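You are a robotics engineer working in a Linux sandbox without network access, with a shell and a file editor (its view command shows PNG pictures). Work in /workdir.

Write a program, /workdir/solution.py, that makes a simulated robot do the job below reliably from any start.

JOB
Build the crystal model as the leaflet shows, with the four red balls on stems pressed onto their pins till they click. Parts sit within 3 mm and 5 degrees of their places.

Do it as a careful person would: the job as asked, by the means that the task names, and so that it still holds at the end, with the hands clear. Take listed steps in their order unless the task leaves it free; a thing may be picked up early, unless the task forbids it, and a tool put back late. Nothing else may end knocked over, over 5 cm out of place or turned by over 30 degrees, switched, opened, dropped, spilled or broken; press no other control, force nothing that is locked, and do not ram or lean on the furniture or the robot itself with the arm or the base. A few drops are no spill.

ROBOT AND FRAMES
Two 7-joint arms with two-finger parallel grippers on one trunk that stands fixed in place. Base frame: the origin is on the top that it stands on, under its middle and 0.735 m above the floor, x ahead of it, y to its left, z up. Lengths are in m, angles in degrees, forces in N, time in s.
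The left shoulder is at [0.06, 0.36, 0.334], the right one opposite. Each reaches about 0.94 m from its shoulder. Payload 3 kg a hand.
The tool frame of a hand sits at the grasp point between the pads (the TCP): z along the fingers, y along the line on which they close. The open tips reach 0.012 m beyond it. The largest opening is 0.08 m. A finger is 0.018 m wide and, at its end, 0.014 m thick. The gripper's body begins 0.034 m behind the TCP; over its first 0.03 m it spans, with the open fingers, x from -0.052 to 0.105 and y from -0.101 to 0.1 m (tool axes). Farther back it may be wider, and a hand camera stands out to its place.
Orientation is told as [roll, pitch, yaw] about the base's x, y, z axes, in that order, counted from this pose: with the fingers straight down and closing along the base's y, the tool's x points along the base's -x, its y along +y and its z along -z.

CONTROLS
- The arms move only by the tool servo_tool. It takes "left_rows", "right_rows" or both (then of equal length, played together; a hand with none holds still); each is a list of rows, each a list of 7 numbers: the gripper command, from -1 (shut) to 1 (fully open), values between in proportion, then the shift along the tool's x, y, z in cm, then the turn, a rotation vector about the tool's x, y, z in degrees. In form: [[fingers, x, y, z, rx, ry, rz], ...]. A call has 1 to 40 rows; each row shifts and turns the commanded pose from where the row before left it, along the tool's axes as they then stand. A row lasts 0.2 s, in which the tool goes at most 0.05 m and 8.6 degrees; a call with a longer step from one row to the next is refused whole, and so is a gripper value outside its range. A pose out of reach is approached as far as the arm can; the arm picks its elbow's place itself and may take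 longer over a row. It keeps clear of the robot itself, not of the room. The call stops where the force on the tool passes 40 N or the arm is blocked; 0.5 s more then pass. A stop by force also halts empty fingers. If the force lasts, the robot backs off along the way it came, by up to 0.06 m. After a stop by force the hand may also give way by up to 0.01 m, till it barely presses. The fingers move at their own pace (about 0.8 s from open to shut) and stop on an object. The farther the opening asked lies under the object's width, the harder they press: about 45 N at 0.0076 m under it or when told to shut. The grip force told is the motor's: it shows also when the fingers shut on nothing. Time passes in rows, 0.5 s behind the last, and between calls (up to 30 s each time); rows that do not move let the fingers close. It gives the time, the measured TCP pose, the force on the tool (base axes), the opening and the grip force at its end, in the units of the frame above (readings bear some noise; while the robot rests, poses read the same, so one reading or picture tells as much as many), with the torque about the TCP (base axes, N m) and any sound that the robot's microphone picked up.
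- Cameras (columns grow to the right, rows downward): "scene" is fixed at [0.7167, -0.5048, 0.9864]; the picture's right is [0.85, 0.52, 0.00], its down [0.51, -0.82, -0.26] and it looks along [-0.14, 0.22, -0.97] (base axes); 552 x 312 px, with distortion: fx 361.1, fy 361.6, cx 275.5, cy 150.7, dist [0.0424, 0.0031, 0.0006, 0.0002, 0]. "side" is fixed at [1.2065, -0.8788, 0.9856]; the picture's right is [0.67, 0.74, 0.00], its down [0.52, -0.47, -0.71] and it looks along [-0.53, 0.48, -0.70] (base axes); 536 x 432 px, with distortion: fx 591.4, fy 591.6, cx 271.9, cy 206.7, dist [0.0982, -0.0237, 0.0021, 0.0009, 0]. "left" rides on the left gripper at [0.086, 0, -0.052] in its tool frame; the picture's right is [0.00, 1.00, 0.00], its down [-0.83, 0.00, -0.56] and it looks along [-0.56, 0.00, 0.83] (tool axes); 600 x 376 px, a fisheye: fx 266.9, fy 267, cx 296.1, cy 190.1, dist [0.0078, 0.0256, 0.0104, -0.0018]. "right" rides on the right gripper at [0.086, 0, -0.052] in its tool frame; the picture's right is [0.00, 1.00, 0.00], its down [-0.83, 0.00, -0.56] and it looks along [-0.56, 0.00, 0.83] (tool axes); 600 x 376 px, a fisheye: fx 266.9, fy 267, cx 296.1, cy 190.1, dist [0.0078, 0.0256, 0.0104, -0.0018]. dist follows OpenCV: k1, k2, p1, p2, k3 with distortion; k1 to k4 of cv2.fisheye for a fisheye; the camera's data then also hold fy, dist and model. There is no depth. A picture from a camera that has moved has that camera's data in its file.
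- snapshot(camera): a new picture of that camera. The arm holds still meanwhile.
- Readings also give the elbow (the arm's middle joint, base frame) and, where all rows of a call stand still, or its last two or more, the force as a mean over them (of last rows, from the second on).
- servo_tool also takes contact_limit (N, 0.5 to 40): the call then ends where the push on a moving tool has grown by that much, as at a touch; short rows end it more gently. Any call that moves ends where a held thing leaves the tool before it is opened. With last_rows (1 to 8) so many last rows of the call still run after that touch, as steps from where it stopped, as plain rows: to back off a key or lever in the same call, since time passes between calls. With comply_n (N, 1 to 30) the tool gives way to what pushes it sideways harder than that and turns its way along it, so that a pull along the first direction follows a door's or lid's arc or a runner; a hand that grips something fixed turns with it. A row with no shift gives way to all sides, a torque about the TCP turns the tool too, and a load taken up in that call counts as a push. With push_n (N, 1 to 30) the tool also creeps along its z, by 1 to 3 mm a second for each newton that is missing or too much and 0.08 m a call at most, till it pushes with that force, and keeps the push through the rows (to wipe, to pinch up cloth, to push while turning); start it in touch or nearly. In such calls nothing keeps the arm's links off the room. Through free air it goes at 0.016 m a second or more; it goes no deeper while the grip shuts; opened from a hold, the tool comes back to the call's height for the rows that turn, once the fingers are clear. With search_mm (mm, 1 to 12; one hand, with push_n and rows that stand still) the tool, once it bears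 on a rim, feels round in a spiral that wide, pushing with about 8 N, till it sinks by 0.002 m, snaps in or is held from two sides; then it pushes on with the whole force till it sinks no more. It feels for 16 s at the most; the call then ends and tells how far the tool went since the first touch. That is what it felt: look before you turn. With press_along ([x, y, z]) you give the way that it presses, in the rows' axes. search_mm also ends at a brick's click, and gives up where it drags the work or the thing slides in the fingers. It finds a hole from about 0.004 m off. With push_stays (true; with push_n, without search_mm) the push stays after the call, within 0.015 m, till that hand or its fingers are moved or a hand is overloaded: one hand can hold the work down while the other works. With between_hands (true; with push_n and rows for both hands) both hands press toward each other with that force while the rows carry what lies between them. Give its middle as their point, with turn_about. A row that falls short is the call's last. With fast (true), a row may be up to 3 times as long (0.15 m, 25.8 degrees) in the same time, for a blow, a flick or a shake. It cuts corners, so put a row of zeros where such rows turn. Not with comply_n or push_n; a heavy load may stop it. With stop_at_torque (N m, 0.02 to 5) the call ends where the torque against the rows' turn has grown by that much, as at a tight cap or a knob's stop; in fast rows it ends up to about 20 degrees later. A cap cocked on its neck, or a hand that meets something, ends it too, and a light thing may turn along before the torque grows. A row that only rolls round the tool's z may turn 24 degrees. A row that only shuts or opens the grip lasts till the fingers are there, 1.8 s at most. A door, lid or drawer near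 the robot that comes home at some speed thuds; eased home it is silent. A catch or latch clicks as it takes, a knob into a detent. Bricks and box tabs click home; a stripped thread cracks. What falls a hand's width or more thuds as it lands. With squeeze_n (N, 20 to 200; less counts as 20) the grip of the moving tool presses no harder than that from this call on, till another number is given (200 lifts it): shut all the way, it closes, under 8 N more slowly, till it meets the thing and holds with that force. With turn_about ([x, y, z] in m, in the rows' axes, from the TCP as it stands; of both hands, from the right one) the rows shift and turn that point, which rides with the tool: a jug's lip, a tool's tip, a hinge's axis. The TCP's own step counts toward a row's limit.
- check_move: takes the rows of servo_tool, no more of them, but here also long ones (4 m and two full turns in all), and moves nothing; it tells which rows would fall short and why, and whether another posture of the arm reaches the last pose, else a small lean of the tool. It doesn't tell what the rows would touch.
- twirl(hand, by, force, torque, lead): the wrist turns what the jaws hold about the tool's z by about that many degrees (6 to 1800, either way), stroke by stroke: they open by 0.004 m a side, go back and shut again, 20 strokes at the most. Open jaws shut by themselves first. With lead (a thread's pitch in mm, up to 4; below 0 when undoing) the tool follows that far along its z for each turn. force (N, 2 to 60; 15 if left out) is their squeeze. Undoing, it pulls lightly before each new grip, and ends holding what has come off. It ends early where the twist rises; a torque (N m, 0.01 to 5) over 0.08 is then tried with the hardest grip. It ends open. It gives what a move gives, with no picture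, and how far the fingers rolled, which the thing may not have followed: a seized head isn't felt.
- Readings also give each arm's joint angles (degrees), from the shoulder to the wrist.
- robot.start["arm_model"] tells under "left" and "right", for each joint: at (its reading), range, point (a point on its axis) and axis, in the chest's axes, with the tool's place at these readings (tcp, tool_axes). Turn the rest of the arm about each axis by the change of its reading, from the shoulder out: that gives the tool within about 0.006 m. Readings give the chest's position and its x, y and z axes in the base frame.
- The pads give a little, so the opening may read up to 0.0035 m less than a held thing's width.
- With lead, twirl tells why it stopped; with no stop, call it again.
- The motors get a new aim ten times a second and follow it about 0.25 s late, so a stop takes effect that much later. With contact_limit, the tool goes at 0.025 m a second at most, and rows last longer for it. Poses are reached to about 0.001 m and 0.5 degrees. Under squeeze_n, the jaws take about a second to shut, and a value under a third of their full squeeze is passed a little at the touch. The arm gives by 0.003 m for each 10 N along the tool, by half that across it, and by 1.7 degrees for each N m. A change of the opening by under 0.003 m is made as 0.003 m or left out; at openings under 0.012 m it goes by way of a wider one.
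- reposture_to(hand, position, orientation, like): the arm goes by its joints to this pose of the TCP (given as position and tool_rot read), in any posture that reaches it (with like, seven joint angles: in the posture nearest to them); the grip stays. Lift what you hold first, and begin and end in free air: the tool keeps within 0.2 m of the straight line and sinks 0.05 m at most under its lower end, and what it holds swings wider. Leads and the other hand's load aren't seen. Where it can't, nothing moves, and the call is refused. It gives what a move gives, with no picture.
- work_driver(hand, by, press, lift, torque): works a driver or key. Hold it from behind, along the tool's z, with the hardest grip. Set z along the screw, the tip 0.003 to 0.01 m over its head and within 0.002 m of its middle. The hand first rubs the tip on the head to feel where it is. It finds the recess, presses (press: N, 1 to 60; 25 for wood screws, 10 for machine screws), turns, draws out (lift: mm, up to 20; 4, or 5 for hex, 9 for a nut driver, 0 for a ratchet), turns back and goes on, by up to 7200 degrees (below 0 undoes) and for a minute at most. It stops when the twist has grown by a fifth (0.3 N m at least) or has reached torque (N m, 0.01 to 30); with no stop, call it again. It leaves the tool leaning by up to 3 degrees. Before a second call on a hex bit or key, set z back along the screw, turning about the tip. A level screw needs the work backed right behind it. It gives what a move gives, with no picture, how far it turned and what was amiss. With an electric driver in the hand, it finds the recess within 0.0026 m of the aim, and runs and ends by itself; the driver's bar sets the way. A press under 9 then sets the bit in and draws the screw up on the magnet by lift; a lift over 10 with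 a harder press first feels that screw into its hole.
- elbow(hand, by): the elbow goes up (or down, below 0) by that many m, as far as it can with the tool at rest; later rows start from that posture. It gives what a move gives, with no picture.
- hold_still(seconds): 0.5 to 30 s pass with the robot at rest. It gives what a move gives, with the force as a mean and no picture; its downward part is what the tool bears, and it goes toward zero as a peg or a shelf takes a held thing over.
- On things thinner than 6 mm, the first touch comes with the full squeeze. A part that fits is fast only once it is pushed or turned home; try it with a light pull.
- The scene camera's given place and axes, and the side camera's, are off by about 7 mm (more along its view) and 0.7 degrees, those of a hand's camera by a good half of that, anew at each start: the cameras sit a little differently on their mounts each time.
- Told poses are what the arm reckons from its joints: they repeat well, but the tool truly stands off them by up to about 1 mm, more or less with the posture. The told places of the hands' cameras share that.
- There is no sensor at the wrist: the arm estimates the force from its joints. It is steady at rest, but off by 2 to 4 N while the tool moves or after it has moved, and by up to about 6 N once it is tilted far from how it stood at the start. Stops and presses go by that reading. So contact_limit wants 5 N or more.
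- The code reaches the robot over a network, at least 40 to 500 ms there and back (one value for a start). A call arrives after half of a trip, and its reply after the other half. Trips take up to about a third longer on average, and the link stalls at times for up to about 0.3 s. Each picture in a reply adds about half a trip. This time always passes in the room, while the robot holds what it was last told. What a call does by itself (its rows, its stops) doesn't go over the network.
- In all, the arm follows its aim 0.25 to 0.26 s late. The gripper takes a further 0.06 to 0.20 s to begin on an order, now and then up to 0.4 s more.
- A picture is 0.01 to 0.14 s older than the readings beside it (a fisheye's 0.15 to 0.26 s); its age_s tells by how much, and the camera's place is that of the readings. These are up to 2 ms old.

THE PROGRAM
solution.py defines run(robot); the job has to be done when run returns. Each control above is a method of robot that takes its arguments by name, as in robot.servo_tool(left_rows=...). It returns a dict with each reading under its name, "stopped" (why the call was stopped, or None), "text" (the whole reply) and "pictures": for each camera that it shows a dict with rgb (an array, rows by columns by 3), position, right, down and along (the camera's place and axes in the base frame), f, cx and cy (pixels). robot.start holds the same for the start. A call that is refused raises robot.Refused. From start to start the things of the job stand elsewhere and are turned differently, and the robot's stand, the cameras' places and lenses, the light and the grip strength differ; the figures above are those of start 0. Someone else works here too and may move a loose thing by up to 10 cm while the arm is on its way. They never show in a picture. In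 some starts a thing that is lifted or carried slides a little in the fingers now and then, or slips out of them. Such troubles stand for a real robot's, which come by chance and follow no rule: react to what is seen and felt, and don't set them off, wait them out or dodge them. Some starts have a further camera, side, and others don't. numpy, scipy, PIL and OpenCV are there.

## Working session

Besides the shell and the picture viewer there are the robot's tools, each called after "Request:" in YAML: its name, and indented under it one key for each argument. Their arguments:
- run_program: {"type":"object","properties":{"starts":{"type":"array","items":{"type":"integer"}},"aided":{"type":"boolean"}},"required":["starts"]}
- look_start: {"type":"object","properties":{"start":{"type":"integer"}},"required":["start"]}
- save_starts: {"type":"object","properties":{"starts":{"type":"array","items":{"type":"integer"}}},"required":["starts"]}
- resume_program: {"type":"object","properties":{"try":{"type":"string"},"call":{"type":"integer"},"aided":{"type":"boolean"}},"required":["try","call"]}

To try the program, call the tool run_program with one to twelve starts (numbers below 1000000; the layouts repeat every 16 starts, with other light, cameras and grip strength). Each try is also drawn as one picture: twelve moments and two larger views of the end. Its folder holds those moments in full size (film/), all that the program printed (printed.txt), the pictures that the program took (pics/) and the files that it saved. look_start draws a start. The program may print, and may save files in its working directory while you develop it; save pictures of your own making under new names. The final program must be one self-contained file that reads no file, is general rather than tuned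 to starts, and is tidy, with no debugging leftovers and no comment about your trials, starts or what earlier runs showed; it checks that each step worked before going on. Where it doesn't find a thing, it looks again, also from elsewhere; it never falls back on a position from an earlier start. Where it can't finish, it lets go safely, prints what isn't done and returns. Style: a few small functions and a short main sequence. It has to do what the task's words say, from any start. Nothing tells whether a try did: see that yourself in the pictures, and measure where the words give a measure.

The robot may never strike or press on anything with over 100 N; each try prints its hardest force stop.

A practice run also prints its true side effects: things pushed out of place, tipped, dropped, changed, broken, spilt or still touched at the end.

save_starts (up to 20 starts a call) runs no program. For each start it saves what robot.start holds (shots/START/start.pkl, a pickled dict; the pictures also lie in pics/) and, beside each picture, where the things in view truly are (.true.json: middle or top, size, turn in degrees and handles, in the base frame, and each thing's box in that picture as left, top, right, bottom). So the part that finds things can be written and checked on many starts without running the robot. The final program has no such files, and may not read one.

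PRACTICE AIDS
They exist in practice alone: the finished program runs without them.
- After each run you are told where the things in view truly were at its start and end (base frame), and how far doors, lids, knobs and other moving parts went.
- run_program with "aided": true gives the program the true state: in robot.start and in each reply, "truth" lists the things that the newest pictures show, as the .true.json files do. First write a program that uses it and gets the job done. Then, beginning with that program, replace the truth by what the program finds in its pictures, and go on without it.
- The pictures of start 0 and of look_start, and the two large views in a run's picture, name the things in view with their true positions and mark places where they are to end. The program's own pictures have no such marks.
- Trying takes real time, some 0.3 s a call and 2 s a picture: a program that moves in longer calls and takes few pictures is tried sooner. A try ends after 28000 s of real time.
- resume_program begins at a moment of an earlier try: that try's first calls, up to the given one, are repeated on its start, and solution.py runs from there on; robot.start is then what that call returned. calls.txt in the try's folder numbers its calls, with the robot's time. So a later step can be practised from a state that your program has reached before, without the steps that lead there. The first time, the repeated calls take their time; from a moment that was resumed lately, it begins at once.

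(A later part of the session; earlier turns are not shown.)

```bash
cd /workdir && cat src/d_plan.py src/e_hand.py
```

```text
# ---------------------------------------------------------------- the arm's shape, and planning

SHOULDER = np.array([0.06, -0.36, 0.334])
UPPER_ARM, FOREARM, FOREARM_KINK = 0.3266, 0.3928, 0.212
LEAST_ROOM, AMPLE_ROOM = 0.003, 0.010
GRASP_PLAY, RELEASE_PLAY, HOVER = 0.016, 0.008, 0.06
TILTS = [(tilt, 0) for tilt in (0, 10, 20, 30, 35, 39, 42, 45, 50, 55, 60, 65, 70, 80, 90, 100, 110)]
ROLLS = [(0, roll) for roll in (-30, -20, -15, -10, 10, 15, 20, 30)]

# The hand's body, rear body, bracket, camera, strut, handle and last link: limits of x, y and z in the tool frame.
HAND_BOXES = np.array([[-22, 22, -104, 104, -50, -34], [-30, 30, -104, 104, -105, -50], [-52, -20, -17, 17, -81, -43],
                       [76, 112, -14, 14, -82, -47], [25, 85, -8, 8, -96, -62], [-32, 32, -85, 0, -150, -110],
                       [-44, 44, -44, 44, -260, -105]]) / 1000
FINGER_BOXES = np.array([[-10, 10, 0, 15, -8, 12], [-10, 10, 0, 26, -34, -8]]) / 1000
CAMERA_SEAT = np.array([0.086, 0, -0.052])
# Spheres of the wrist and forearm: from the wrist back along the forearm, along its hinge, toward the hand; radius.
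ARM_SPHERES = np.array([[0, 0, 0, 56], [0, 75, 0, 56], [0, 10, 45, 56], [60, 92, 0, 35], [100, 86, 0, 35],
                        [140, 80, 0, 35], [180, 50, 0, 50], [220, 0, 0, 60], [270, 0, 0, 60], [320, 0, 0, 60]]) / 1000
OWN_BASE = np.array([[*SHOULDER[:2], z, 0.0985 if z < 0.14 else 0.07] for z in np.arange(0.01, 0.38, 0.02)])


@dataclass
class Scene:
    """What is known about the table."""
    plate: np.ndarray
    leaflet: Leaflet
    loose: list
    pegs: np.ndarray
    built: list = field(default_factory=list)
    tried_grasps: list = field(default_factory=list)

    def seated(self, slot):
        return Part(slot.kind, on_plate(self.plate, slot.post.x, slot.post.y, slot.height), UP)

    def lies_on_plate(self, part):
        return length(part.middle()[:2] - self.plate[:2]) < PLATE_HALF * 1.3

    def obstacles(self, without=None):
        """Rows of centre and radius that stand for everything the arm must not touch."""
        side, card = np.linspace(-PLATE_HALF, PLATE_HALF, 11), self.leaflet
        sideways, upward = np.meshgrid(np.arange(card.left, card.right, 0.018), np.arange(0, card.length, 0.018))
        rows = [OWN_BASE, sized(self.pegs, 0.004),
                sized(on_plate(self.plate, *np.meshgrid(side, side), PLATE_TOP), 0.001),
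                sized(card.foot + sideways[..., None] * card.axes[0] + upward[..., None] * card.axes[1], 0.004)]
        for post in CENTRE + CORNERS + PINS:
            heights = np.arange(post.tip - 0.002, PLATE_TOP, -0.006)
            rows.append(sized(on_plate(self.plate, post.x, post.y, heights), ROD_RADIUS))
        return np.vstack(rows + [self.part_spheres(without)])

    def part_spheres(self, without=None):
        parts = self.loose_but(without) + [self.seated(slot) for slot in self.built]
        return np.reshape([part.spheres() for part in parts], (-1, 4))

    def loose_but(self, part):
        return [other for other in self.loose if not part or length(other.middle() - part.middle()) > 0.008]


def azimuth(point):
    return np.degrees(np.arctan2(*(point[:2] - SHOULDER[:2])[::-1]))


def arm_shape(pose):
    """With the elbow up: the wrist's and forearm's spheres, the reach to spare, and the angles of joints 1, 3, 5, 7."""
    x, y, z = frame(pose).T
    turns = np.radians(np.unique(np.clip(pose[3] - azimuth(pose) + np.arange(-120, 121, 2), -100, 196)))[:, None]
    links = -np.cos(turns) * x - np.sin(turns) * y
    wrists, hinges = pose[:3] - 0.207 * z - 0.088 * links, np.cross(links, z)
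    spans, lines = length(wrists - SHOULDER), unit(wrists - SHOULDER)
    cosine = (FOREARM ** 2 + spans ** 2 - UPPER_ARM ** 2) / (2 * FOREARM * spans)
    bend = np.arccos(np.clip(cosine, -1, 1))[:, None] + FOREARM_KINK
    lefts = unit(np.cross(UP, lines))
    forearms = lines * np.cos(bend) - np.cross(lines, lefts) * np.sin(bend)
    facing = (hinges * lefts).sum(1)
    misfit = abs((forearms * hinges).sum(1)) + ((links * forearms).sum(1) < -0.3) + (facing < -0.3)
    k = (misfit - 0.02 * facing).argmin()
    centres = wrists[k] + ARM_SPHERES[:, :3] @ [-forearms[k], hinges[k], links[k]]
    spare = min(UPPER_ARM + FOREARM + 0.002 - spans[k], spans[k] - 0.213) if misfit[k] < 0.04 else -1
    twist = np.arctan2(np.cross(lefts[k], hinges[k]) @ forearms[k], facing[k])
    return sized(centres, ARM_SPHERES[:, 3]), spare, [azimuth(wrists[k]), 0, *np.degrees([twist, -turns[k, 0]])]


def room(pose, opening, obstacles, load=None, floor=TRAY_TOP):
    """The least distance that the hand, the arm and a carried part keep from the obstacles and from the reach's end."""
    spheres, spare, _ = arm_shape(pose)
    if spare < 0:
        return spare
    if load:
        spheres = np.vstack([spheres, load.in_room(pose).spheres()])
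    fingers = FINGER_BOXES + np.array([0, 0, 1, 1, 0, 0]) * opening / 2
    boxes = np.vstack([HAND_BOXES, fingers, fingers * [1, 1, -1, -1, 1, 1]]).reshape(-1, 3, 2)
    middles, halves, axes = boxes.mean(2), np.ptp(boxes, axis=2) / 2, frame(pose)
    local = (obstacles[:, None, :3] - pose[:3]) @ axes
    hand = length(np.maximum(abs(local - middles) - halves, 0)) - obstacles[:, 3:]
    arm = length(obstacles[:, None, :3] - spheres[:, :3]) - obstacles[:, 3:] - spheres[:, 3]
    lowest = min((pose[2] + middles @ axes[2] - halves @ abs(axes[2])).min(), (spheres[:, 2] - spheres[:, 3]).min())
    #DEV global PARTS; PARTS = np.array([spare, hand.min(), arm.min(), lowest - floor]) * 1000, np.unravel_index(hand.argmin(), hand.shape)[1], obstacles[hand.min(1).argmin()] * 1000  #DEV
    return min(spare, hand.min(), arm.min(), lowest - floor + 0.003)


def tightness(distance):
    """The cost of keeping only that distance."""
    return np.inf if distance < LEAST_ROOM else (400 * max(AMPLE_ROOM - distance, 0)) ** 2


def holding_upright(grip, place, yaw):
    """The tool pose that holds the gripped part upright with its origin at the place."""
    x, y, z = DOWN @ grip.axis
    pose = np.r_[0, 0, 0, wrapped(yaw), np.degrees([np.arctan2(-x, z), np.arcsin(y)])]
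    return np.r_[place - frame(pose) @ grip.at, pose[3:]]


def entry_height(slot):
    """The height of a part's origin when its foot is just over the post's tip."""
    return slot.post.tip + 0.008 - slot.kind.foot


def plan_setting(scene, slot, grip, near_yaw):
    """The cost, the yaw and the height of the release for putting the gripped part on its post."""
    obstacles, place = scene.obstacles(), scene.seated(slot).at
    opening, threaded = slot.kind.width + RELEASE_PLAY, max(slot.height, slot.post.tip - 0.008)
    options = [(np.inf, 0.0, 0.0)]
    for yaw in np.degrees(scene.plate[2]) + np.arange(-90, 181, 15):
        def room_at(z):
            return room(holding_upright(grip, np.r_[place[:2], z], yaw), opening, obstacles)

        least = room_at(threaded)
        if least >= LEAST_ROOM:
            least = min(least, *map(room_at, np.linspace(threaded, 0.2 - slot.kind.foot, 7)[1:]))
            release = threaded
            while release > slot.height and room_at(max(release - 0.005, slot.height)) >= min(least, 0.007):
                release = max(release - 0.005, slot.height)
            turning = 0.004 * abs(yaw - near_yaw) + 0.01 * abs(yaw - 60)
            options.append((tightness(least) + 30 * (release - slot.height) + turning, yaw, release))
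    return min(options)


def grasp_options(part):
    """Tool poses for taking the part, each with a first cost. Some stop short of the part's origin."""
    outward, standing = azimuth(part.at), part.axis[2] == 1
    heading = outward if standing else np.degrees(np.arctan2(part.axis[1], part.axis[0]))
    leaning = Rotation.from_euler('ZY', [heading, np.degrees(np.arccos(part.axis[2]))], degrees=True)
    leans = TILTS + (ROLLS if part.kind is STEM else [])
    for spin, lean in itertools.product(range(0, 360, 15), leans):
        pose = pose_of(part.at, leaning * turn_of(np.r_[part.at, spin, lean]))
        yaw, tilt, roll = pose[3:]
        if -91 < yaw - outward < 186 and -31 < tilt < 71 and abs(roll) < 35:
            ahead = frame(pose) @ [0.42 if standing else 0, 0, 0.91]
            remoteness = 10 * abs(length(part.at[:2] - SHOULDER[:2]) - 0.5)
            awkwardness = np.abs([*lean, tilt, roll]) @ [0.05, 0.1, 0.05, 0.1] + 0.002 * abs(yaw - 45)
            for short, cost in ((0, 0), (0.003, 2), (0.006, 6), (0.009, 13), (0.011, 30)):
                yield remoteness + awkwardness + cost, pose - np.r_[short * ahead, 0, 0, 0]


def grasp_room(pose, part, obstacles):
    """The room that the open hand has on its way down to the pose."""
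    floor = TRAY_TOP if part.lowest() > 0.001 else 0
    opening, least = part.kind.width + GRASP_PLAY, 1
    for lift in (0, 0.015, 0.035, HOVER, 0.1, 0.15):
        if least >= LEAST_ROOM:
            least = min(least, room(at_height(pose, pose[2] + lift), opening, obstacles, floor=floor))
    return least


def plan_grasps(scene, slot):
    """Yields loose parts for the slot, each with a pose to take it in.

    Parts that have fallen on the plate come first, and grips that don't suit the slot last.
    """
    parts = [part for part in scene.loose if part.kind is slot.kind]
    parts += [part.flipped() for part in parts if part.axis[2] < 0.9 and part.kind is not STEM]
    options = [(cost - 50 * scene.lies_on_plate(part), part, pose)
               for part in parts for cost, pose in grasp_options(part)]
    queue = sorted((cost, order, False) for order, (cost, _, _) in enumerate(options))
    obstacles, settings = {part: scene.obstacles(part) for part in parts}, {}
    while queue:
        cost, order, checked = heapq.heappop(queue)
        _, part, pose = options[order]
        if checked:
            log('  plan', slot.kind.name, part.at * 1000, pose[3:], 'short', length(part.at - pose[:3]) * 1000, 'cost', cost, 'room', 1000 * grasp_room(pose, part, obstacles[part]), part.axis if part.axis[2] < 1 else '')  #DEV
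            yield part, pose
            continue
        cost += tightness(grasp_room(pose, part, obstacles[part]))
        if np.isfinite(cost):
            grip = part.in_tool(pose)
            key = tuple(np.round(np.r_[grip.at * 10, grip.axis], 2))
            if key not in settings:
                settings[key] = min(plan_setting(scene, slot, grip, 45)[0], 40)
            repeats = sum(length(pose[:3] - other[:3]) < 0.002 and length(pose[3:] - other[3:]) < 20
                          for other in scene.tried_grasps)
            heapq.heappush(queue, (cost + settings[key] + 8 * repeats, order, True))


def parking_options(grip, spot):
    """Tool poses that set the gripped part down at a spot, each with a first cost. Upright is best."""
    place = np.r_[spot, TRAY_TOP - grip.kind.foot]
    shares = (1, 0) if grip.kind in LONG_KINDS else np.arange(1, 0.2, -0.08)
    for yaw, share in itertools.product(azimuth(place) + np.arange(-90, 181, 30), shares):
        upright = holding_upright(grip, place, yaw)
        pose = upright * [1, 1, 1, 1, share, share]
        cost = 0.3 * length(pose - upright)
        pose[:3] = place - frame(pose) @ grip.at
        if share == 0:
            pose[2] += PEG_TOP - grip.in_room(pose).lowest()
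        yield cost + 100 * (share == 0), pose


def plan_parking(scene, grip):
    """A pose that sets the gripped part down on a tray, between two pegs."""
    obstacles, options = scene.obstacles(), []
    spots = [(a + b)[:2] / 2 for a, b in itertools.combinations(scene.pegs, 2) if 0.06 < length(a - b) < 0.11]
    for spot in spots:
        if (length(obstacles[:, :2] - spot) - obstacles[:, 3]).min() > max(grip.kind.radius, TUBE_RADIUS) + 0.004:
            remoteness = 30 * abs(length(spot - SHOULDER[:2]) - 0.5) + 30 * abs(spot[1] - scene.plate[1])
            options += [(remoteness + cost, pose) for cost, pose in parking_options(grip, spot)]
    best = (np.inf, None)
    for cost, pose in sorted(options, key=lambda option: option[0]):
        if cost < best[0]:
            cost += tightness(grasp_room(pose, grip.in_room(pose), obstacles))
            best = (cost, pose) if cost < best[0] else best
    if best[1] is None:
        raise Setback(f'there is no room to put the {grip.kind.name} down')
    log('  ! parking', best[0], best[1][:3] * 1000, best[1][3:], grip.in_room(best[1]).axis)  #DEV
    return best[1]


def turning_place(pose):
    """The pose moved to a distance from the shoulder at which the hand can turn freely."""
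    out = pose[:2] - SHOULDER[:2]
    return np.r_[SHOULDER[:2] + unit(out) * np.clip(length(out), 0.36, 0.72), pose[2:]]


def route(scene, start, goal, opening, load=None, lowest=0.21):
    """Poses that lead up from the start, across by the clearest way and down to the goal."""
    obstacles, options, corners = scene.obstacles(), [], (start, turning_place(start), turning_place(goal), goal)
    for height in lowest + np.arange(0, 0.16, 0.03):
        first, second, third, last = (at_height(pose, height) for pose in corners)
        halfway = (second + third) / 2
        for way in ([first, second, third, last], [first, second, np.r_[halfway[:4], 20, 0], third, last]):
            rooms = np.array([room(pose, opening, obstacles, load) for pose in waypoints(way, 0.025, 12)])
            options.append((np.square(np.clip(0.018 - rooms, 0, 0.03)).sum() + 2e-4 * height, len(options), way))
            if rooms.min() > 0.018:
                return way + [goal]
    log('    route', min(options)[0] * 1e6, min(options)[1])  #DEV
    return min(options)[2] + [goal]


# ---------------------------------------------------------------- moving and looking

TOUCH = 9


class Hand:
    """One arm. Rows count from the pose it was last told to take, so that aim is kept track of."""

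    def __init__(self, robot, side, helper=None):
        self.robot, self.side, self.helper, self.reply = robot, side, helper, robot.start
        self.aim, self.mount, self.opening, self.grip, self.heard = np.zeros(6), np.zeros(6), 0.08, None, ''
        self.aim = self.pose

    def read(self, name):
        return self.reply[f'{self.side}_{name}']

    @property
    def pose(self):
        turn = Rotation.from_euler('xyz', self.read('tool_rot'), degrees=True)
        return pose_of(self.read('position'), turn, near=self.aim[3])

    @property
    def holding(self):
        return self.opening == 0

    @property
    def clicked(self):
        return 'snap' in self.heard or 'click' in self.heard

    def call(self, control, **arguments):
        try:
            reply = getattr(self.robot, control)(**arguments)
        except self.robot.Refused as refusal:
            raise Setback(f'{control} was refused ({refusal})') from None
        self.heard += str(reply.get('heard') or '')
        return reply

    def rows(self, poses):
        fingers = self.opening / 0.04 - 1
        return [[fingers, *(100 * (b[:3] - a[:3]) @ frame(a)).tolist(),
                 *Rotation.from_matrix(frame(a).T @ frame(b)).as_rotvec(degrees=True).tolist()]
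                for a, b in zip(poses, poses[1:])]

    def play(self, poses, **options):
        """Follows the poses and tells whether it got to the last one. Fingers that have lost their part open."""
        rows = self.rows(poses + [poses[-1]] * 2)
        for first in range(0, len(rows), 40):
            self.reply = self.call('servo_tool', **{f'{self.side}_rows': rows[first:first + 40]}, **options)
            if self.reply['stopped']:
                break
        miss = self.pose - poses[-1]
        arrived = not self.reply['stopped'] and length(miss[:3]) < 0.007 and length(miss[3:]) < 3
        self.aim = poses[-1] + miss / 2 if arrived else self.pose
        if not arrived or self.reply.get('heard'): log('    move', poses[-1][:3] * 1000, poses[-1][3:], 'miss', miss[:3] * 1000, miss[3:], str(self.reply['stopped'])[:60], self.reply.get('heard'), self.read('ft_force'), self.read('joint angles'))  #DEV
        if self.holding and self.read('finger_gap') < 0.6 * self.grip.kind.width:
            self.set_fingers(self.grip.kind.width + RELEASE_PLAY)
            raise Setback(f'the {self.grip.kind.name} is not in the fingers')
        return arrived

    def move(self, *way, step=0.04):
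        if not self.play(waypoints([self.aim, *way], step, 8)):
            raise Setback(f"the arm did not get where it was sent ({self.reply['stopped'] or 'out of reach'})")

    def feel(self, goal):
        """Goes slowly to the goal, or until it touches something."""
        self.play(waypoints([self.aim, goal], 0.005, 2), contact_limit=TOUCH)

    def push_down(self, depth):
        """Lowers the aim by that much, whether or not the hand can follow."""
        goal = at_height(self.aim, self.aim[2] - depth)
        self.play(waypoints([self.aim, goal], 0.001, 1))
        if not self.reply['stopped']:
            self.aim = goal

    def reaches(self, *way):
        reply = self.call('check_move', **{f'{self.side}_rows': self.rows(waypoints([self.aim, *way], 0.2, 45))})
        if f'{self.side} hand would fall short' in reply: log('    short:', reply[f'{self.side} hand would fall short'][:150])  #DEV
        return f'{self.side} hand would fall short' not in reply

    def set_fingers(self, opening):
        self.opening = opening
        self.play([self.aim] * 2)

    def finger_spheres(self):
        side, pose = self.read('finger_gap') / 2, self.pose
        finger = ((0.01, 0.004), (0.012, -0.008), (0.02, -0.025))
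        local = [(0, sign * (side + out), z) for sign in (-1, 1) for out, z in finger]
        return sized(pose[:3] + np.array(local) @ frame(pose).T, 0.012)

    def elbow_drift(self):
        """By how many degrees joints 3 and 7 differ from the posture that the plan reckons with."""
        return abs(np.array(self.read('joint angles'))[2::4] - arm_shape(self.aim)[2][1::2])

    def raise_elbow(self):
        """Brings the elbow back to straight above the arm's line. The hand must be in free air."""
        for _ in range(3):
            if self.elbow_drift().max() < 4:
                return
            before = self.elbow_drift(), self.reply['t']  #DEV
            joints = np.array(self.read('joint angles'))
            joints[::2] = arm_shape(self.aim)[2]
            orientation = turn_of(self.aim).as_euler('xyz', degrees=True)
            try:
                self.reply = self.call('reposture_to', hand=self.side, position=self.aim[:3].tolist(),
                                       orientation=orientation.tolist(), like=joints.tolist())
            except Setback:
                log('    ! reposture refused')  #DEV
                self.reply = self.call('elbow', hand=self.side, by=0.3)
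            self.aim = self.pose
            log('    elbow', before[0], self.elbow_drift(), self.reply['t'] - before[1])  #DEV

    def look(self):
        return View(self.call('snapshot', camera=self.side)['pictures'][self.side], self.mount)
```

```bash
cd /workdir && cat src/f_job.py src/z_dev.py; cat dev/lib.py; cat dev/slip_test.py; cat dev/build.py
```

```text
# ---------------------------------------------------------------- surveying

REST = np.array([0.52, -0.30, 0.33, 30, 0, 0])
LOOKOUTS = np.array([(0.34, -0.27, 0.27, 0, 34, 0), (0.60, -0.27, 0.25, 0, 0, 0), (0.62, -0.25, 0.30, 90, 0, 0),
                     (0.47, -0.25, 0.30, 90, 0, 0), (0.34, -0.25, 0.28, 90, 34, 0), (0.55, -0.23, 0.30, 90, 34, 0),
                     (0.72, -0.23, 0.28, 90, 34, 0), (0.76, -0.27, 0.26, 180, 30, 0), (0.55, -0.27, 0.26, 180, 0, 0),
                     (0.38, -0.27, 0.25, 180, 0, 0)])
SHOWING = np.array([0.50, -0.15, 0.42, -90, 50, 0])
HELPER_LOOKOUTS = np.array([(0.52, -0.025, 0.50, -100, -45, 0), (0.46, -0.03, 0.50, -70, -45, 0),
                            (0.40, -0.07, 0.50, -40, -45, 0)])
HELPER_REST = np.array([0.42, 0.30, 0.50, -20, 0, 0])


def persist(step, attempts):
    """Calls the step with the number of the attempt until it meets no setback."""
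    for attempt in range(attempts - 1):
        try:
            return step(attempt)
        except Setback as setback:
            print(f'Starting afresh, since {setback}.')
            log('  ! setback:', str(setback))  #DEV
    return step(attempts - 1)


def withdraw(hand):
    """Straight up, and over to where the hand is clear of everything."""
    above = at_height(hand.aim, max(hand.aim[2], REST[2]))
    hand.move(above, turning_place(above), REST)
    if not hand.holding:
        hand.opening = 0.08
    hand.raise_elbow()


def look_around(hand, attempt):
    """Pictures of the whole work area. Each further attempt takes them from slightly different places."""
    withdraw(hand)
    shift = np.r_[0.015 * np.cos(2.4 * attempt), 0.015 * np.sin(2.4 * attempt), 0.025, 0, 0, 0] * (attempt > 0)
    views = []
    for pose in LOOKOUTS:
        hand.move(pose + shift)
        views.append(hand.look())
    withdraw(hand)
    return views


def first_survey(hand, attempt):
    hand.helper.move(at_height(hand.helper.aim, HELPER_REST[2]), HELPER_REST)
    views = look_around(hand, attempt)
    hand.mount = calibrate(views)
    for view in views:
        view.seat(hand.mount)
    plate = find_plate(views)
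    leaflet = find_leaflet(views, plate)
    parts = find_parts(views, leaflet, [])
    if len(parts) < len(SLOTS) and attempt < 2:
        raise Setback('some parts are not in sight')
    return Scene(plate, leaflet, parts, np.array([(*part.at[:2], PEG_TOP) for part in parts]))


def is_filled(hand, scene, slot, views):
    """Whether the clearest pictures show a part in the slot. A stem must have clicked, too."""
    part = scene.seated(slot)
    shares = sorted(fit_part(part, [view], 0.001, 1e-4, (4, 2), cover=scene.part_spheres(part))[1] for view in views)
    log('    filled', np.mean(shares[-3:]))  #DEV
    return np.mean(shares[-3:]) > 0.5 and (slot.kind is not STEM or hand.clicked)


def survey_again(hand, scene, slot, attempt):
    """Finds the plate and the loose parts anew, and whether the slot has got its part after all."""
    views = look_around(hand, attempt)
    scene.plate = find_plate(views)
    if not hand.holding and is_filled(hand, scene, slot, views):
        scene.built.append(slot)
    scene.loose = find_parts(views, scene.leaflet, [scene.seated(done) for done in scene.built])
    log('  ! survey', len(scene.built), len(scene.loose), hand.holding)  #DEV


# ---------------------------------------------------------------- taking a part

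def approach(hand, scene, slot):
    """Brings the open hand over a loose part that it can take. Gives the part and the pose to take it in."""
    for part, pose in itertools.islice(plan_grasps(scene, slot), 12):
        hand.opening = slot.kind.width + GRASP_PLAY
        *across, above, _ = route(scene, hand.aim, pose, hand.opening)
        hand.move(*across)
        hand.raise_elbow()
        way = [above, at_height(pose, pose[2] + HOVER)]
        if hand.reaches(*way, pose) and hand.play(waypoints([hand.aim, *way], 0.04, 8)):
            log('    drift', hand.elbow_drift())  #DEV
            if hand.elbow_drift()[1] < 10:
                return part, pose
    raise Setback(f'no {slot.kind.name} is where the hand can take it')


def measure_grip(hand):
    """Finds how the part sits between the fingers. Gives the picture that shows it."""
    view, pose = hand.look(), hand.pose
    part = find_held(view, hand.grip.in_room(pose), frame(pose))
    found = part.in_tool(pose); log('    grip', found.at * 1000, 'axis', np.degrees(np.cross(hand.grip.axis, found.axis)), 'share', SHARE, 'gap', hand.read('finger_gap') * 1000); draw(view, 'grip', part_outline(part, view.eye))  #DEV
    hand.grip = part.in_tool(pose)
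    return view


def measure_lean(hand, scene):
    """Shows a long part to the other hand's camera if the own one sees it only end on."""
    if hand.grip.kind not in LONG_KINDS or unit(CAMERA_SEAT - hand.grip.at) @ hand.grip.axis < 0.93:
        return
    hand.move(*route(scene, hand.aim, SHOWING, hand.grip.kind.width, hand.grip, lowest=0.3))
    views = []
    for pose in HELPER_LOOKOUTS:
        hand.helper.move(pose)
        views.append(hand.helper.look())
    hand.helper.move(HELPER_REST)
    part, share = find_lean(views, hand.grip.in_room(hand.pose), hand.finger_spheres())
    found = part.in_tool(hand.pose); log('  ! side', found.at * 1000, 'axis', np.degrees(np.cross(hand.grip.axis, found.axis)), 'share', share); [draw(view, 'side', part_outline(part, view.eye)) for view in views]  #DEV
    import pickle; pickle.dump(([v.picture for v in views], hand.pose, hand.grip.kind.name, hand.grip.at, hand.grip.axis, hand.finger_spheres()), open('side%03d.pkl' % len(_SHOTS), 'wb'))  #DEV
    if share > 0.5:
        hand.grip.axis = part.in_tool(hand.pose).axis
    withdraw(hand)


def pick(hand, scene, slot):
    """Takes a loose part for the slot and lifts it."""
    planned, pose = approach(hand, scene, slot)
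    scene.tried_grasps.append(pose)
    view = hand.look()
    part, share = fit_nearby(lambda shift: fit_part(planned.displaced(shift, 0), [view], LEVEL_SHIFT, 1e-4, (8, 4, 2)))
    log('    hover', (part.at - planned.at) * 1000, 'share', share, 'q', hand.read('joint angles')); draw(view, 'hover', part_outline(part, view.eye))  #DEV
    if share < 0.35 or length(part.at - planned.at) > 0.008:
        raise Setback(f'the {slot.kind.name} is no longer where it was')
    pose = pose + np.r_[part.at - planned.at, 0, 0, 0]
    hand.move(at_height(pose, pose[2] + 0.035))
    hand.feel(pose)
    if hand.pose[2] > pose[2] + 0.003:
        raise Setback(f'the hand touched something on its way to the {slot.kind.name}')
    hand.grip, hand.heard = part.in_tool(hand.pose), ''
    hand.set_fingers(0)
    if abs(hand.read('finger_gap') + 0.001 - slot.kind.width) > 0.003:
        hand.set_fingers(slot.kind.width + GRASP_PLAY)
        raise Setback(f'the fingers did not close on the {slot.kind.name}')
    log('    shut', hand.grip.at * 1000, hand.read('ft_force'))  #DEV
    hand.grip.at[1], scene.loose = 0, scene.loose_but(planned)
    hand.move(at_height(hand.aim, hand.aim[2] + 0.025), step=0.005)
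    hand.move(at_height(hand.aim, hand.aim[2] + 0.035))
    measure_grip(hand)
    if part.axis[2] < 0.99:
        measure_lean(hand, scene)


def let_go(hand):
    hand.set_fingers(hand.grip.kind.width + RELEASE_PLAY)
    hand.move(at_height(hand.aim, 0.21))


def put_down(hand, scene):
    """Sets the held part down on a free spot of a tray."""
    pose = plan_parking(scene, hand.grip)
    hand.move(*route(scene, hand.aim, at_height(pose, pose[2] + 0.025), hand.grip.kind.width, hand.grip))
    hand.feel(at_height(pose, pose[2] - 0.001))
    if hand.pose[2] > pose[2] + 0.004:
        raise Setback(f'something is in the way of putting the {hand.grip.kind.name} down')
    let_go(hand)


# ---------------------------------------------------------------- putting a part on

# Where to aim beside the post, along and across the hand, in each round of tries.
ROUNDS = 0.0015 * np.array([[(0, 0), (-1, 0)], [(0, 0), (1, 0)], [(0, 1), (0, -1)], [(-2, 0), (2, 0)]])


def over_post(hand, scene, slot, yaw, height, nudge=(0, 0)):
    """The pose that holds the part upright over its post, its origin at the height."""
    return holding_upright(hand.grip, on_plate((*scene.seated(slot).at[:2], np.radians(yaw)), *nudge, height), yaw)


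def line_up(hand, scene, slot, yaw, height, nudge=(0, 0)):
    """Moves the part over its post until a picture of both part and plate shows it there."""
    for _ in range(4):
        view = measure_grip(hand)
        cover = np.vstack([scene.part_spheres(), hand.finger_spheres(), hand.grip.in_room(hand.pose).spheres()])
        plate, share = fit_nearby(lambda shift: fit_plate(scene.plate + shift, [view], (5, 3, 2), cover=cover))
        log('    plate', (plate - scene.plate)[:2] * 1000, np.degrees(plate - scene.plate)[2], 'share', share); draw(view, 'plate', unhidden(plate_outline(plate, view.eye), view.eye, cover), True)  #DEV
        if share < 0.3:
            raise Setback('the base plate is no longer where it was')
        scene.plate = plate
        goal = over_post(hand, scene, slot, yaw, height, nudge)
        miss = goal - hand.pose
        log('    miss', miss[:3] * 1000, miss[3:])  #DEV
        if room(goal, slot.kind.width, scene.obstacles()) < 0:
            raise Setback(f'the {slot.kind.name} has turned too far in the fingers')
        hand.move(goal, step=0.01)
        if length(miss[:2]) < 0.004 and length(miss[3:]) < 2:
            return


def carry(hand, scene, slot):
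    """Brings the part to just over its post. Gives the hand's yaw there and the height for letting go."""
    cost, yaw, release = plan_setting(scene, slot, hand.grip, hand.aim[3])
    log('  setting', cost, yaw, release)  #DEV
    if not np.isfinite(cost):
        put_down(hand, scene)
        raise Setback(f'the {slot.kind.name} has to be gripped another way')
    above = 0.19 - slot.kind.foot
    hand.move(*route(scene, hand.aim, over_post(hand, scene, slot, yaw, above), slot.kind.width, hand.grip))
    if slot.kind is STEM:
        line_up(hand, scene, slot, yaw, above)
        hand.feel(over_post(hand, scene, slot, yaw, entry_height(slot)))
    return yaw, release


def press_home(hand):
    """Presses the stem down in small steps until it clicks, and eases off again."""
    start, rest = hand.aim, hand.read('ft_force')[2]
    for _ in range(8):
        if hand.clicked or hand.read('ft_force')[2] - rest > 25:
            break
        hand.push_down(0.002)
        log('    press', hand.aim[2] * 1000, hand.pose[2] * 1000, hand.read('ft_force'), hand.reply.get('heard'))  #DEV
    hand.push_down(hand.aim[2] - start[2] + 0.001)
    return hand.clicked


def lower_on(hand, scene, slot, yaw, release, nudge):
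    """One try at getting the part onto its post. Tells whether it went on; if not, the hand comes back up."""
    line_up(hand, scene, slot, yaw, entry_height(slot), nudge)
    start, goal = hand.aim, over_post(hand, scene, slot, yaw, release + 0.001, nudge)
    if room(goal, slot.kind.width, scene.obstacles()) < 0:
        log('  ! no room')  #DEV
        return False
    hand.feel(goal)
    log('    down to', hand.grip.in_room(hand.pose).at[2] * 1000, 'of', release * 1000, hand.read('ft_force'))  #DEV
    if hand.pose[2] < goal[2] + 0.0035 and (slot.kind is not STEM or press_home(hand)):
        return True
    hand.move(at_height(hand.aim, start[2]), step=0.01)
    return False


def place(hand, scene, slot):
    """Puts the held part on its post, lets go and checks that it has come to rest in its slot."""
    for count, nudges in enumerate(ROUNDS):
        if count % 2:
            measure_lean(hand, scene)
        yaw, release = carry(hand, scene, slot)
        if any(lower_on(hand, scene, slot, yaw, release, nudge) for nudge in nudges):
            break
    else:
        raise Setback(f'the {slot.kind.name} did not go on its post')
    let_go(hand)
    if not is_filled(hand, scene, slot, [hand.look()]):
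        raise Setback(f'the {slot.kind.name} is not seen in its place')
    scene.built.append(slot)


# ---------------------------------------------------------------- the job

def fill(hand, scene, slot, attempt):
    """Gets a part into the slot. After a setback it looks at everything again, and every other time grips anew."""
    if attempt:
        if hand.holding and attempt % 2 == 0:
            put_down(hand, scene)
        survey_again(hand, scene, slot, attempt)
    if slot not in scene.built:
        if not hand.holding:
            pick(hand, scene, slot)
        place(hand, scene, slot)


def clear_away(hand, scene):
    if hand.holding:
        put_down(hand, scene)
    withdraw(hand)


def run(robot):
    hand, scene = Hand(robot, 'right', helper=Hand(robot, 'left')), None
    try:
        scene = persist(partial(first_survey, hand), 4)
        import pickle; pickle.dump((scene.plate, tuple(scene.leaflet), [(p.kind.name, p.at) for p in scene.loose]), open('scene.pkl', 'wb'))  #DEV
        for slot in SLOTS:
            log('==', len(scene.built), slot.kind.name, slot.post, 't', hand.reply['t'])  #DEV
            persist(partial(fill, hand, scene, slot), 8)
    except Setback as setback:
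        missing = SLOTS[len(scene.built):] if scene else SLOTS
        print(f'Not done, since {setback}. Still to go on:', ', '.join(slot.kind.name for slot in missing))
    try:
        persist(lambda attempt: clear_away(hand, scene), 3)
    except Setback as setback:
        print(f'The hand is not clear, since {setback}.')
    robot.snapshot(camera='scene'); finish()  #DEV


import time as _time
_LOG, _SHOTS, _T0 = open('log.txt', 'w'), [], _time.time()
def log(*a):
    def f(x):
        if isinstance(x, (np.ndarray, list)) and len(x) and not isinstance(x[0], str): return '[' + ' '.join('%.1f' % v if abs(v) >= 1 or v == 0 else '%.2f' % v for v in np.ravel(x)) + ']'
        return '%.3g' % x if isinstance(x, float) else str(x)
    _LOG.write(' '.join(map(f, a)) + '\n'); _LOG.flush()
def draw(view, tag, outline, again=False):
    if not (again and _SHOTS):
        _SHOTS.append(cv2.resize(view.picture['rgb'][..., ::-1], None, fx=2, fy=2, interpolation=cv2.INTER_CUBIC)); log('      #%d' % len(_SHOTS), tag)
        if len(_SHOTS) > 1: _SHOTS[-2] = None
    im = _SHOTS[-1]
    for pts, _, seen, _ in outline:
        for p in view.pixel(pts)[seen]: cv2.circle(im, tuple(np.round((p * 2 + 0.5) * 8).astype(int).tolist()), 8, (255, 0, 255), -1, cv2.LINE_AA, 3)
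    cv2.imwrite('o%03d.jpg' % len(_SHOTS), im)
def finish():
    log('real time', _time.time() - _T0, 'cpu', _time.process_time()); print('\n' * 25)
import pickle,sys,time,os,glob,json
os.chdir('/workdir/tmp')
exec(''.join(open(f).read() for f in sorted(glob.glob('/workdir/src/*.py'))))
_LOG=sys.stdout
np.set_printoptions(suppress=True,linewidth=200)
def pic(f):
    j=json.load(open(f[:-4]+'.json')); j={k:(np.array(v) if isinstance(v,list) else v) for k,v in j.items()}
    j['rgb']=cv2.imread(f)[...,::-1].copy(); return j
def pics(run): return [pic(f) for f in sorted(glob.glob(f'/workdir/runs/{run}/pics/*_right.png'),key=lambda f:int(f.split('/')[-1].split('_')[0]))][1:]
def calibrated(run):
    P=pics(run); f=f'cal_{run}.pkl'
    if not os.path.exists(f): pickle.dump(calibrate([View(p,np.zeros(6)) for p in P[:10]]),open(f,'wb'))
    m=pickle.load(open(f,'rb')); return [View(p,m) for p in P],m
def crop(view,outline,centre,half,scale,name):
    c=np.round(view.pixel(centre)).astype(int); x0,y0=max(c[0]-half,0),max(c[1]-half,0)
    im=cv2.resize(view.picture['rgb'][y0:y0+2*half,x0:x0+2*half,::-1],None,fx=scale,fy=scale,interpolation=cv2.INTER_CUBIC)
    for pts,_,seen,_ in outline:
        for p in view.pixel(pts)[seen]: cv2.circle(im,tuple(np.round(((p-[x0,y0]+0.5)*scale-0.5)*8).astype(int).tolist()),8,(255,0,255),-1,cv2.LINE_AA,3)
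    if name: cv2.imwrite(name,im)
    return im


_run, _call = run, Hand.call
_S = dict(plan={}, slot=-1, rows=0)
def _fill(hand, scene, slot, attempt, _f=fill):
    _S['slot'] = SLOTS.index(slot)
    if _S['slot'] > _S['last']: raise RuntimeError('enough')
    return _f(hand, scene, slot, attempt)
fill = _fill
def _dropping(self, control, **a):
    rows = a.get('right_rows')
    if control == 'servo_tool' and rows:
        if not self.holding: _S['rows'] = 0
        elif _S['slot'] in _S['thread'] and 'contact_limit' in a:
            _S['thread'].remove(_S['slot']); _S['plan'][_S['slot']] = _S['rows'] + len(rows) - 5
        if self.holding and _S['slot'] in _S['plan']:
            k = max(_S['plan'][_S['slot']] - _S['rows'], 0); _S['rows'] += len(rows)
            if k < len(rows):
                del _S['plan'][_S['slot']]
                wide = (self.grip.kind.width + 0.008) / 0.04 - 1
                a['right_rows'] = (rows[:k] + [[wide, *r[1:]] for r in rows[k:k + 3]])[:40]
                _call(self, control, **a)
                r = _call(self, control, right_rows=[[-1, 0, 0, 0, 0, 0, 0]] * 3)
                r['stopped'] = 'test drop'; log('  ! DROP', _S['slot'], np.array(r['right_position']) * 1000)
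                return r
    return _call(self, control, **a)
Hand.call = _dropping
def run(robot):
    rnd = np.random.default_rng(int(robot.start['pictures']['right']['rgb'].sum()))
    _S['last'] = 13; _S['thread'] = [0, 2]
    _S['plan'] = {int(rnd.integers(6, 10)): int(rnd.integers(8, 26)), int(rnd.integers(10, 14)): int(rnd.integers(8, 26))}
    if rnd.random() < 0.3: _S['plan'][5] = int(rnd.integers(8, 26))
    log('drops', str(_S['plan']))
    try: _run(robot)
    except RuntimeError: finish()
import glob,sys,re
final=len(sys.argv)>1 and sys.argv[1]=='final'
s=''.join(open(f).read() for f in sorted(glob.glob('/workdir/src/*.py')) if not(final and 'z_dev' in f))
if final: s=''.join(l for l in s.splitlines(True) if '#DEV' not in l).rstrip()+'\n'
open('/workdir/solution.py','w').write(s); compile(s,'solution.py','exec'); print(len(s.splitlines()),'lines')
```

```bash
cd /workdir && ls runs/017_start110 | head -80 | tr '\n' ' '; echo; grep -n "DROP" runs/017_start110/log.txt; awk '/DROP/{f=1} f' runs/017_start110/log.txt | cut -c1-260 | tail -90
```

```text
calls.txt film film.png log.txt o001.jpg o002.jpg o003.jpg o004.jpg o005.jpg o006.jpg o007.jpg o008.jpg o009.jpg o010.jpg o011.jpg o012.jpg o013.jpg o014.jpg o015.jpg o016.jpg o017.jpg o018.jpg o019.jpg o020.jpg o021.jpg o022.jpg o023.jpg o024.jpg o025.jpg o026.jpg o027.jpg o028.jpg o029.jpg o030.jpg o031.jpg o032.jpg o033.jpg o034.jpg o035.jpg o036.jpg pics printed.txt scene.pkl solution.py 
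45:  ! DROP 0 [550.2 -238.3 140.4]
105:  ! DROP 2 [605.7 -183.5 147.5]
182:  ! DROP 5 [551.2 -240.3 263.1]
268:  ! DROP 8 [279.4 -164.6 270.5]
    grip [0.74 0.32 0.57] axis [0.00 -0.00 0.0] share 0.917 gap 29.4
      #31 grip
    plate [0.07 0.06] -0.0813 share 0.873
    miss [0.00 0.83 -0.70] [-0.22 0.20 -0.00]
    grip [0.75 0.65 0.24] axis [0.00 0.00 0.00] share 0.917 gap 29.4
      #32 grip
    plate [0.29 0.37] 0.0414 share 0.94
    miss [0.65 -0.68 1.2] [0.28 0.10 -0.00]
    move [606.3 -239.5 96.6] [-0.15 50.0 0.19] miss [0.35 0.28 0.53] [0.22 -0.10 0.00] stopped in row 6 (right hand): the force on the tool changed None [2.4 -1.7 2.2] [19.6 53.6 -14.4 73.9 16.3 104.1 1.8]
    down to 97.5 of 96 [2.4 -1.7 2.2]
    press 95.1 96.9 [1.3 -1.8 7.2] None
    press 93.1 97 [-0.10 -1.8 12.1] None
    press 91.1 96.9 [1.0 -0.80 14.8] None
    move [606.7 -239.2 89.1] [0.07 49.9 0.19] miss [0.50 -0.10 6.9] [0.10 0.0 0.0] None snap [-0.30 -2.3 19.2] [19.5 53.9 -14.3 73.5 16.3 104.2 1.8]
    press 89.1 96 [-0.30 -2.3 19.2] snap
    filled 0.979
== 9 red ball on a stem Post(x=0.0, y=-0.055, tip=0.034) t 670
  plan red ball on a stem [238.1 -177.2 21.3] [45.8 28.4 0.00] short 10 cost 85.1 room 4.01 [-0.69 -0.71 0.15]
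    drift [0.0 0.12]
    hover [0.59 0.19 0.00] share 0.821 q [45.7 -0.60 0.0 161.7 0.0 47.6 -0.20]
      #33 hover
    shut [-0.49 0.46 10.3] [2.3 -0.90 1.5]
    grip [0.71 0.62 9.4] axis [-0.04 0.09 0.11] share 0.833 gap 29.7
      #34 grip
  setting inf 0 0
  ! parking 138 [705.6 -258.7 41.3] [158.8 0.0 0.0] [0.88 -0.34 -0.34]
  ! setback: the red ball on a stem has to be gripped another way
    elbow [15.3 3.5] [0.40 0.22] 1.3
    elbow [68.2 35.9] [27.3 6.8] 4
    elbow [27.3 6.8] [1.4 0.20] 1.7
plate [550.3 -239.1] -0.151 0.744
    filled 0.333
   green ball [877.9 -314.0 26.8] [-0.01 -0.00 1.00]
   green ball [854.1 -246.1 26.9] [-0.00 0.01 1.00]
   green ball [922.1 -222.4 27.0] [-0.02 0.01 1.00]
   green ball [945.9 -290.3 26.8] [-0.02 0.00 1.00]
     red 1.28 0.153
   red ball [762.4 -201.9 21.1] [-0.01 0.00 1.00]
     red 0.0807 1.24
   red ball on a stem [703.3 -256.9 21.3] [0.93 -0.36 -0.09]
   tube [221.0 -250.0 80.0] [1.7] 0.691
   tube [269.0 -246.0 80.0] [2.0] 0.853
   tube [367.0 -238.0 80.0] [2.9] 0.863
   tube [415.0 -234.0 80.0] [3.0] 0.84
   tube [483.0 -73.0 80.0] [0.73] 0.267
   tube [454.0 -67.0 80.0] [0.79] 0.361
   tube [442.0 -63.0 80.0] [0.82] 0.322
   tube [483.0 -54.0 80.0] [1.4] 0.229
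   tube [452.0 -48.0 80.0] [1.0] 0.302
  ! survey 9 10 False
  plan red ball on a stem [703.5 -256.9 21.9] [158.7 -5.3 0.00] short 2.73 cost 14 room 5.36 [0.93 -0.36 -0.09]
    elbow [11.9 3.7] [0.50 0.40] 1.2
    drift [0.60 0.72]
    hover [-1.8 0.31 -0.01] share 0.917 q [9.1 39.0 -0.60 99.0 4.0 46.8 -152.9]
      #35 hover
    shut [0.23 -0.70 2.7] [2.7 -0.50 1.9]
    grip [1.5 0.16 1.8] axis [-0.00 -0.05 0.26] share 0.864 gap 29.7
      #36 grip
  setting 2.5 -90.2 0.096
    move [550.0 -295.9 262.5] [-90.2 90.1 0.24] miss [0.41 1.2 0.19] [359.9 0.02 -0.17] None None [4.5 -3.2 1.7] [11.4 21.6 -31.0 126.7 81.2 108.8 31.3]
  ! setback: the arm did not get where it was sent (out of reach)
  ! parking 5.94 [740.2 -249.5 80.5] [-80.6 90.1 0.24] [0.00 0.00 1.00]
    route 2.02e+04 8
    move [740.2 -249.5 105.5] [-80.6 90.1 0.24] miss [-151.4 -36.6 225.2] [278.1 0.03 -0.18] None None [2.9 -2.5 -1.2] [25.3 -11.9 -20.9 151.4 163.4 50.6 6.3]
  ! setback: the arm did not get where it was sent (out of reach)
    move [520.0 -300.0 330.0] [30.0 0.0 0.0] miss [68.8 13.9 0.70] [167.5 90.1 0.06] None None [2.8 -2.4 -1.0] [25.3 -11.9 -20.9 151.4 163.4 50.6 6.3]
  ! setback: the arm did not get where it was sent (out of reach)
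  ! parking 5.94 [740.2 -249.5 80.5] [-80.6 90.1 0.24] [0.00 0.00 1.00]
    route 1.47e+04 7
    move [740.2 -249.5 105.5] [-80.6 90.1 0.24] miss [-151.3 -37.2 193.1] [278.1 -0.05 -0.24] None None [3.3 -1.6 -1.2] [49.0 -9.3 -45.7 152.3 163.3 55.4 2.8]
  ! setback: the arm did not get where it was sent (out of reach)
    move [520.0 -300.0 330.0] [30.0 0.0 0.0] miss [68.8 11.7 0.20] [167.0 90.0 0.00] None None [3.1 -2.9 -0.90] [44.5 -14.5 -40.7 151.0 163.9 49.0 1.0]
  ! setback: the arm did not get where it was sent (out of reach)
  ! parking 5.94 [740.2 -249.5 80.5] [-80.6 90.1 0.24] [0.00 0.00 1.00]
    route 1.47e+04 7
    move [740.2 -249.5 105.5] [-80.6 90.1 0.24] miss [-151.4 -39.1 194.6] [277.5 -0.18 -0.51] None None [3.0 -2.2 -0.60] [58.3 -11.9 -55.4 152.0 163.5 53.9 0.10]
  ! setback: the arm did not get where it was sent (out of reach)
    move [520.0 -300.0 330.0] [30.0 0.0 0.0] miss [68.6 10.3 -0.80] [166.9 89.9 -0.18] None None [3.6 -2.0 -2.3] [46.1 -14.9 -42.5 151.1 163.7 48.8 0.90]
  ! parking 5.94 [740.2 -249.5 80.5] [-80.6 90.1 0.24] [0.00 0.00 1.00]
    route 1.47e+04 7
    move [740.2 -249.5 105.5] [-80.6 90.1 0.24] miss [-151.8 -40.1 194.6] [277.6 -0.19 -0.50] None None [2.8 -2.8 -1.3] [58.2 -12.1 -55.5 152.1 163.4 53.8 0.0]
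  ! setback: the arm did not get where it was sent (out of reach)
  ! parking 5.94 [740.2 -249.5 80.5] [-80.6 90.1 0.24] [0.00 0.00 1.00]
    route 1.47e+04 7
    move [740.2 -249.5 105.5] [-80.6 90.1 0.24] miss [-152.1 -39.9 193.7] [276.7 -0.01 -1.2] None None [2.0 -2.9 -1.5] [80.9 -32.3 -80.7 150.9 163.8 48.7 -20.7]
  ! setback: the arm did not get where it was sent (out of reach)
  ! parking 5.94 [740.2 -249.5 80.5] [-80.6 90.1 0.24] [0.00 0.00 1.00]
    route 1.4e+04 10
    move [740.2 -249.5 105.5] [-80.6 90.1 0.24] miss [-151.5 -38.3 94.9] [277.1 0.06 -0.73] stopped in row 5 (right hand): the force on the tool passed  None [4.4 -1.8 1.1] [110.3 -29.8 -113.9 150.9 157.1 64.9 -18.3]
real time 1.12e+03 cpu 164
```

```bash
cd /workdir && cat runs/017_start111/log.txt | cut -c1-200; tail -30 runs/017_start111/printed.txt
```

```text
drops {9: 16, 11: 19}
    elbow [13.3 3.0] [0.10 0.14] 1.5
    elbow [68.5 38.1] [27.0 6.4] 4.3
    elbow [27.0 6.4] [0.90 0.20] 2
calib 97 14 [-1.2 0.16 -3.4] [-0.31 -0.13 0.09] 0.765
plate [550.7 -240.9] 0.0149 0.846
leaflet 399 [0.62 -0.10 0.0] [-0.01 -0.87 0.50] -0.169 0.218 0.279
   green ball [877.5 -283.9 27.4] [-0.02 0.00 1.00]
   green ball [734.2 -299.6 27.0] [-0.00 0.00 1.00]
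   green ball [742.1 -371.4 27.4] [-0.01 0.02 1.00]
   green ball [813.7 -363.4 27.7] [-0.01 0.00 1.00]
   green ball [805.8 -291.7 27.1] [-0.00 -0.00 1.00]
   green ball [957.4 -347.8 27.2] [-0.03 0.00 1.00]
   green ball [885.3 -355.5 27.7] [-0.02 0.00 1.00]
   green ball [949.6 -276.1 27.1] [-0.02 0.01 1.00]
   red ball on a stem [276.0 -285.9 81.9] [0.0 0.0 1.0]
   red ball on a stem [339.3 -289.2 82.0] [0.0 0.0 1.0]
     red 1.91 0.238
   red ball [726.4 -228.1 21.5] [-0.02 -0.01 1.00]
     red 1.6 0.195
   red ball [797.9 -220.2 21.3] [-0.01 -0.00 1.00]
   red ball on a stem [212.7 -282.5 81.5] [0.0 0.0 1.0]
   red ball on a stem [402.5 -292.6 82.0] [0.0 0.0 1.0]
   blue ball [303.6 -367.5 49.6] [0.0 0.0 1.0]
  File "<frozen runpy>", line 88, in _run_code
  File "solution.py", line 1387, in run
    try: _run(robot)
         ~~~~^^^^^^^
  File "solution.py", line 1322, in run
    scene = persist(partial(first_survey, hand), 4)
  File "solution.py", line 1063, in persist
    return step(attempt)
  File "solution.py", line 1099, in first_survey
    parts = find_parts(views, leaflet, [])
  File "solution.py", line 677, in find_parts
    keep(identify(views, kind, centre) for centre in find_balls(views, kind) if not on_leaflet(leaflet, centre)
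    ~~~~^^^^^^^^^^^^^^^^^^^^^^^^^^^^^^^^^^^^^^^^^^^^^^^^^^^^^^^^^^^^^^^^^^^^^^^^^^^^^^^^^^^^^^^^^^^^^^^^^^^^^^^
         and all(length(centre - part.point(part.kind.centre)) > 0.012 for part in built))
         ^^^^^^^^^^^^^^^^^^^^^^^^^^^^^^^^^^^^^^^^^^^^^^^^^^^^^^^^^^^^^^^^^^^^^^^^^^^^^^^^^
  File "solution.py", line 672, in keep
    for part in candidates:
                ^^^^^^^^^^
  File "solution.py", line 677, in <genexpr>
    keep(identify(views, kind, centre) for centre in find_balls(views, kind) if not on_leaflet(leaflet, centre)
         ~~~~~~~~^^^^^^^^^^^^^^^^^^^^^
  File "solution.py", line 651, in identify
    part, support = find_axis(near, kind, centre)
                    ~~~~~~~~~^^^^^^^^^^^^^^^^^^^^
  File "solution.py", line 562, in find_axis
    best = axes[scores.argmax()]
                ~~~~~~~~~~~~~^^
ValueError: attempt to get argmax of an empty sequence
```

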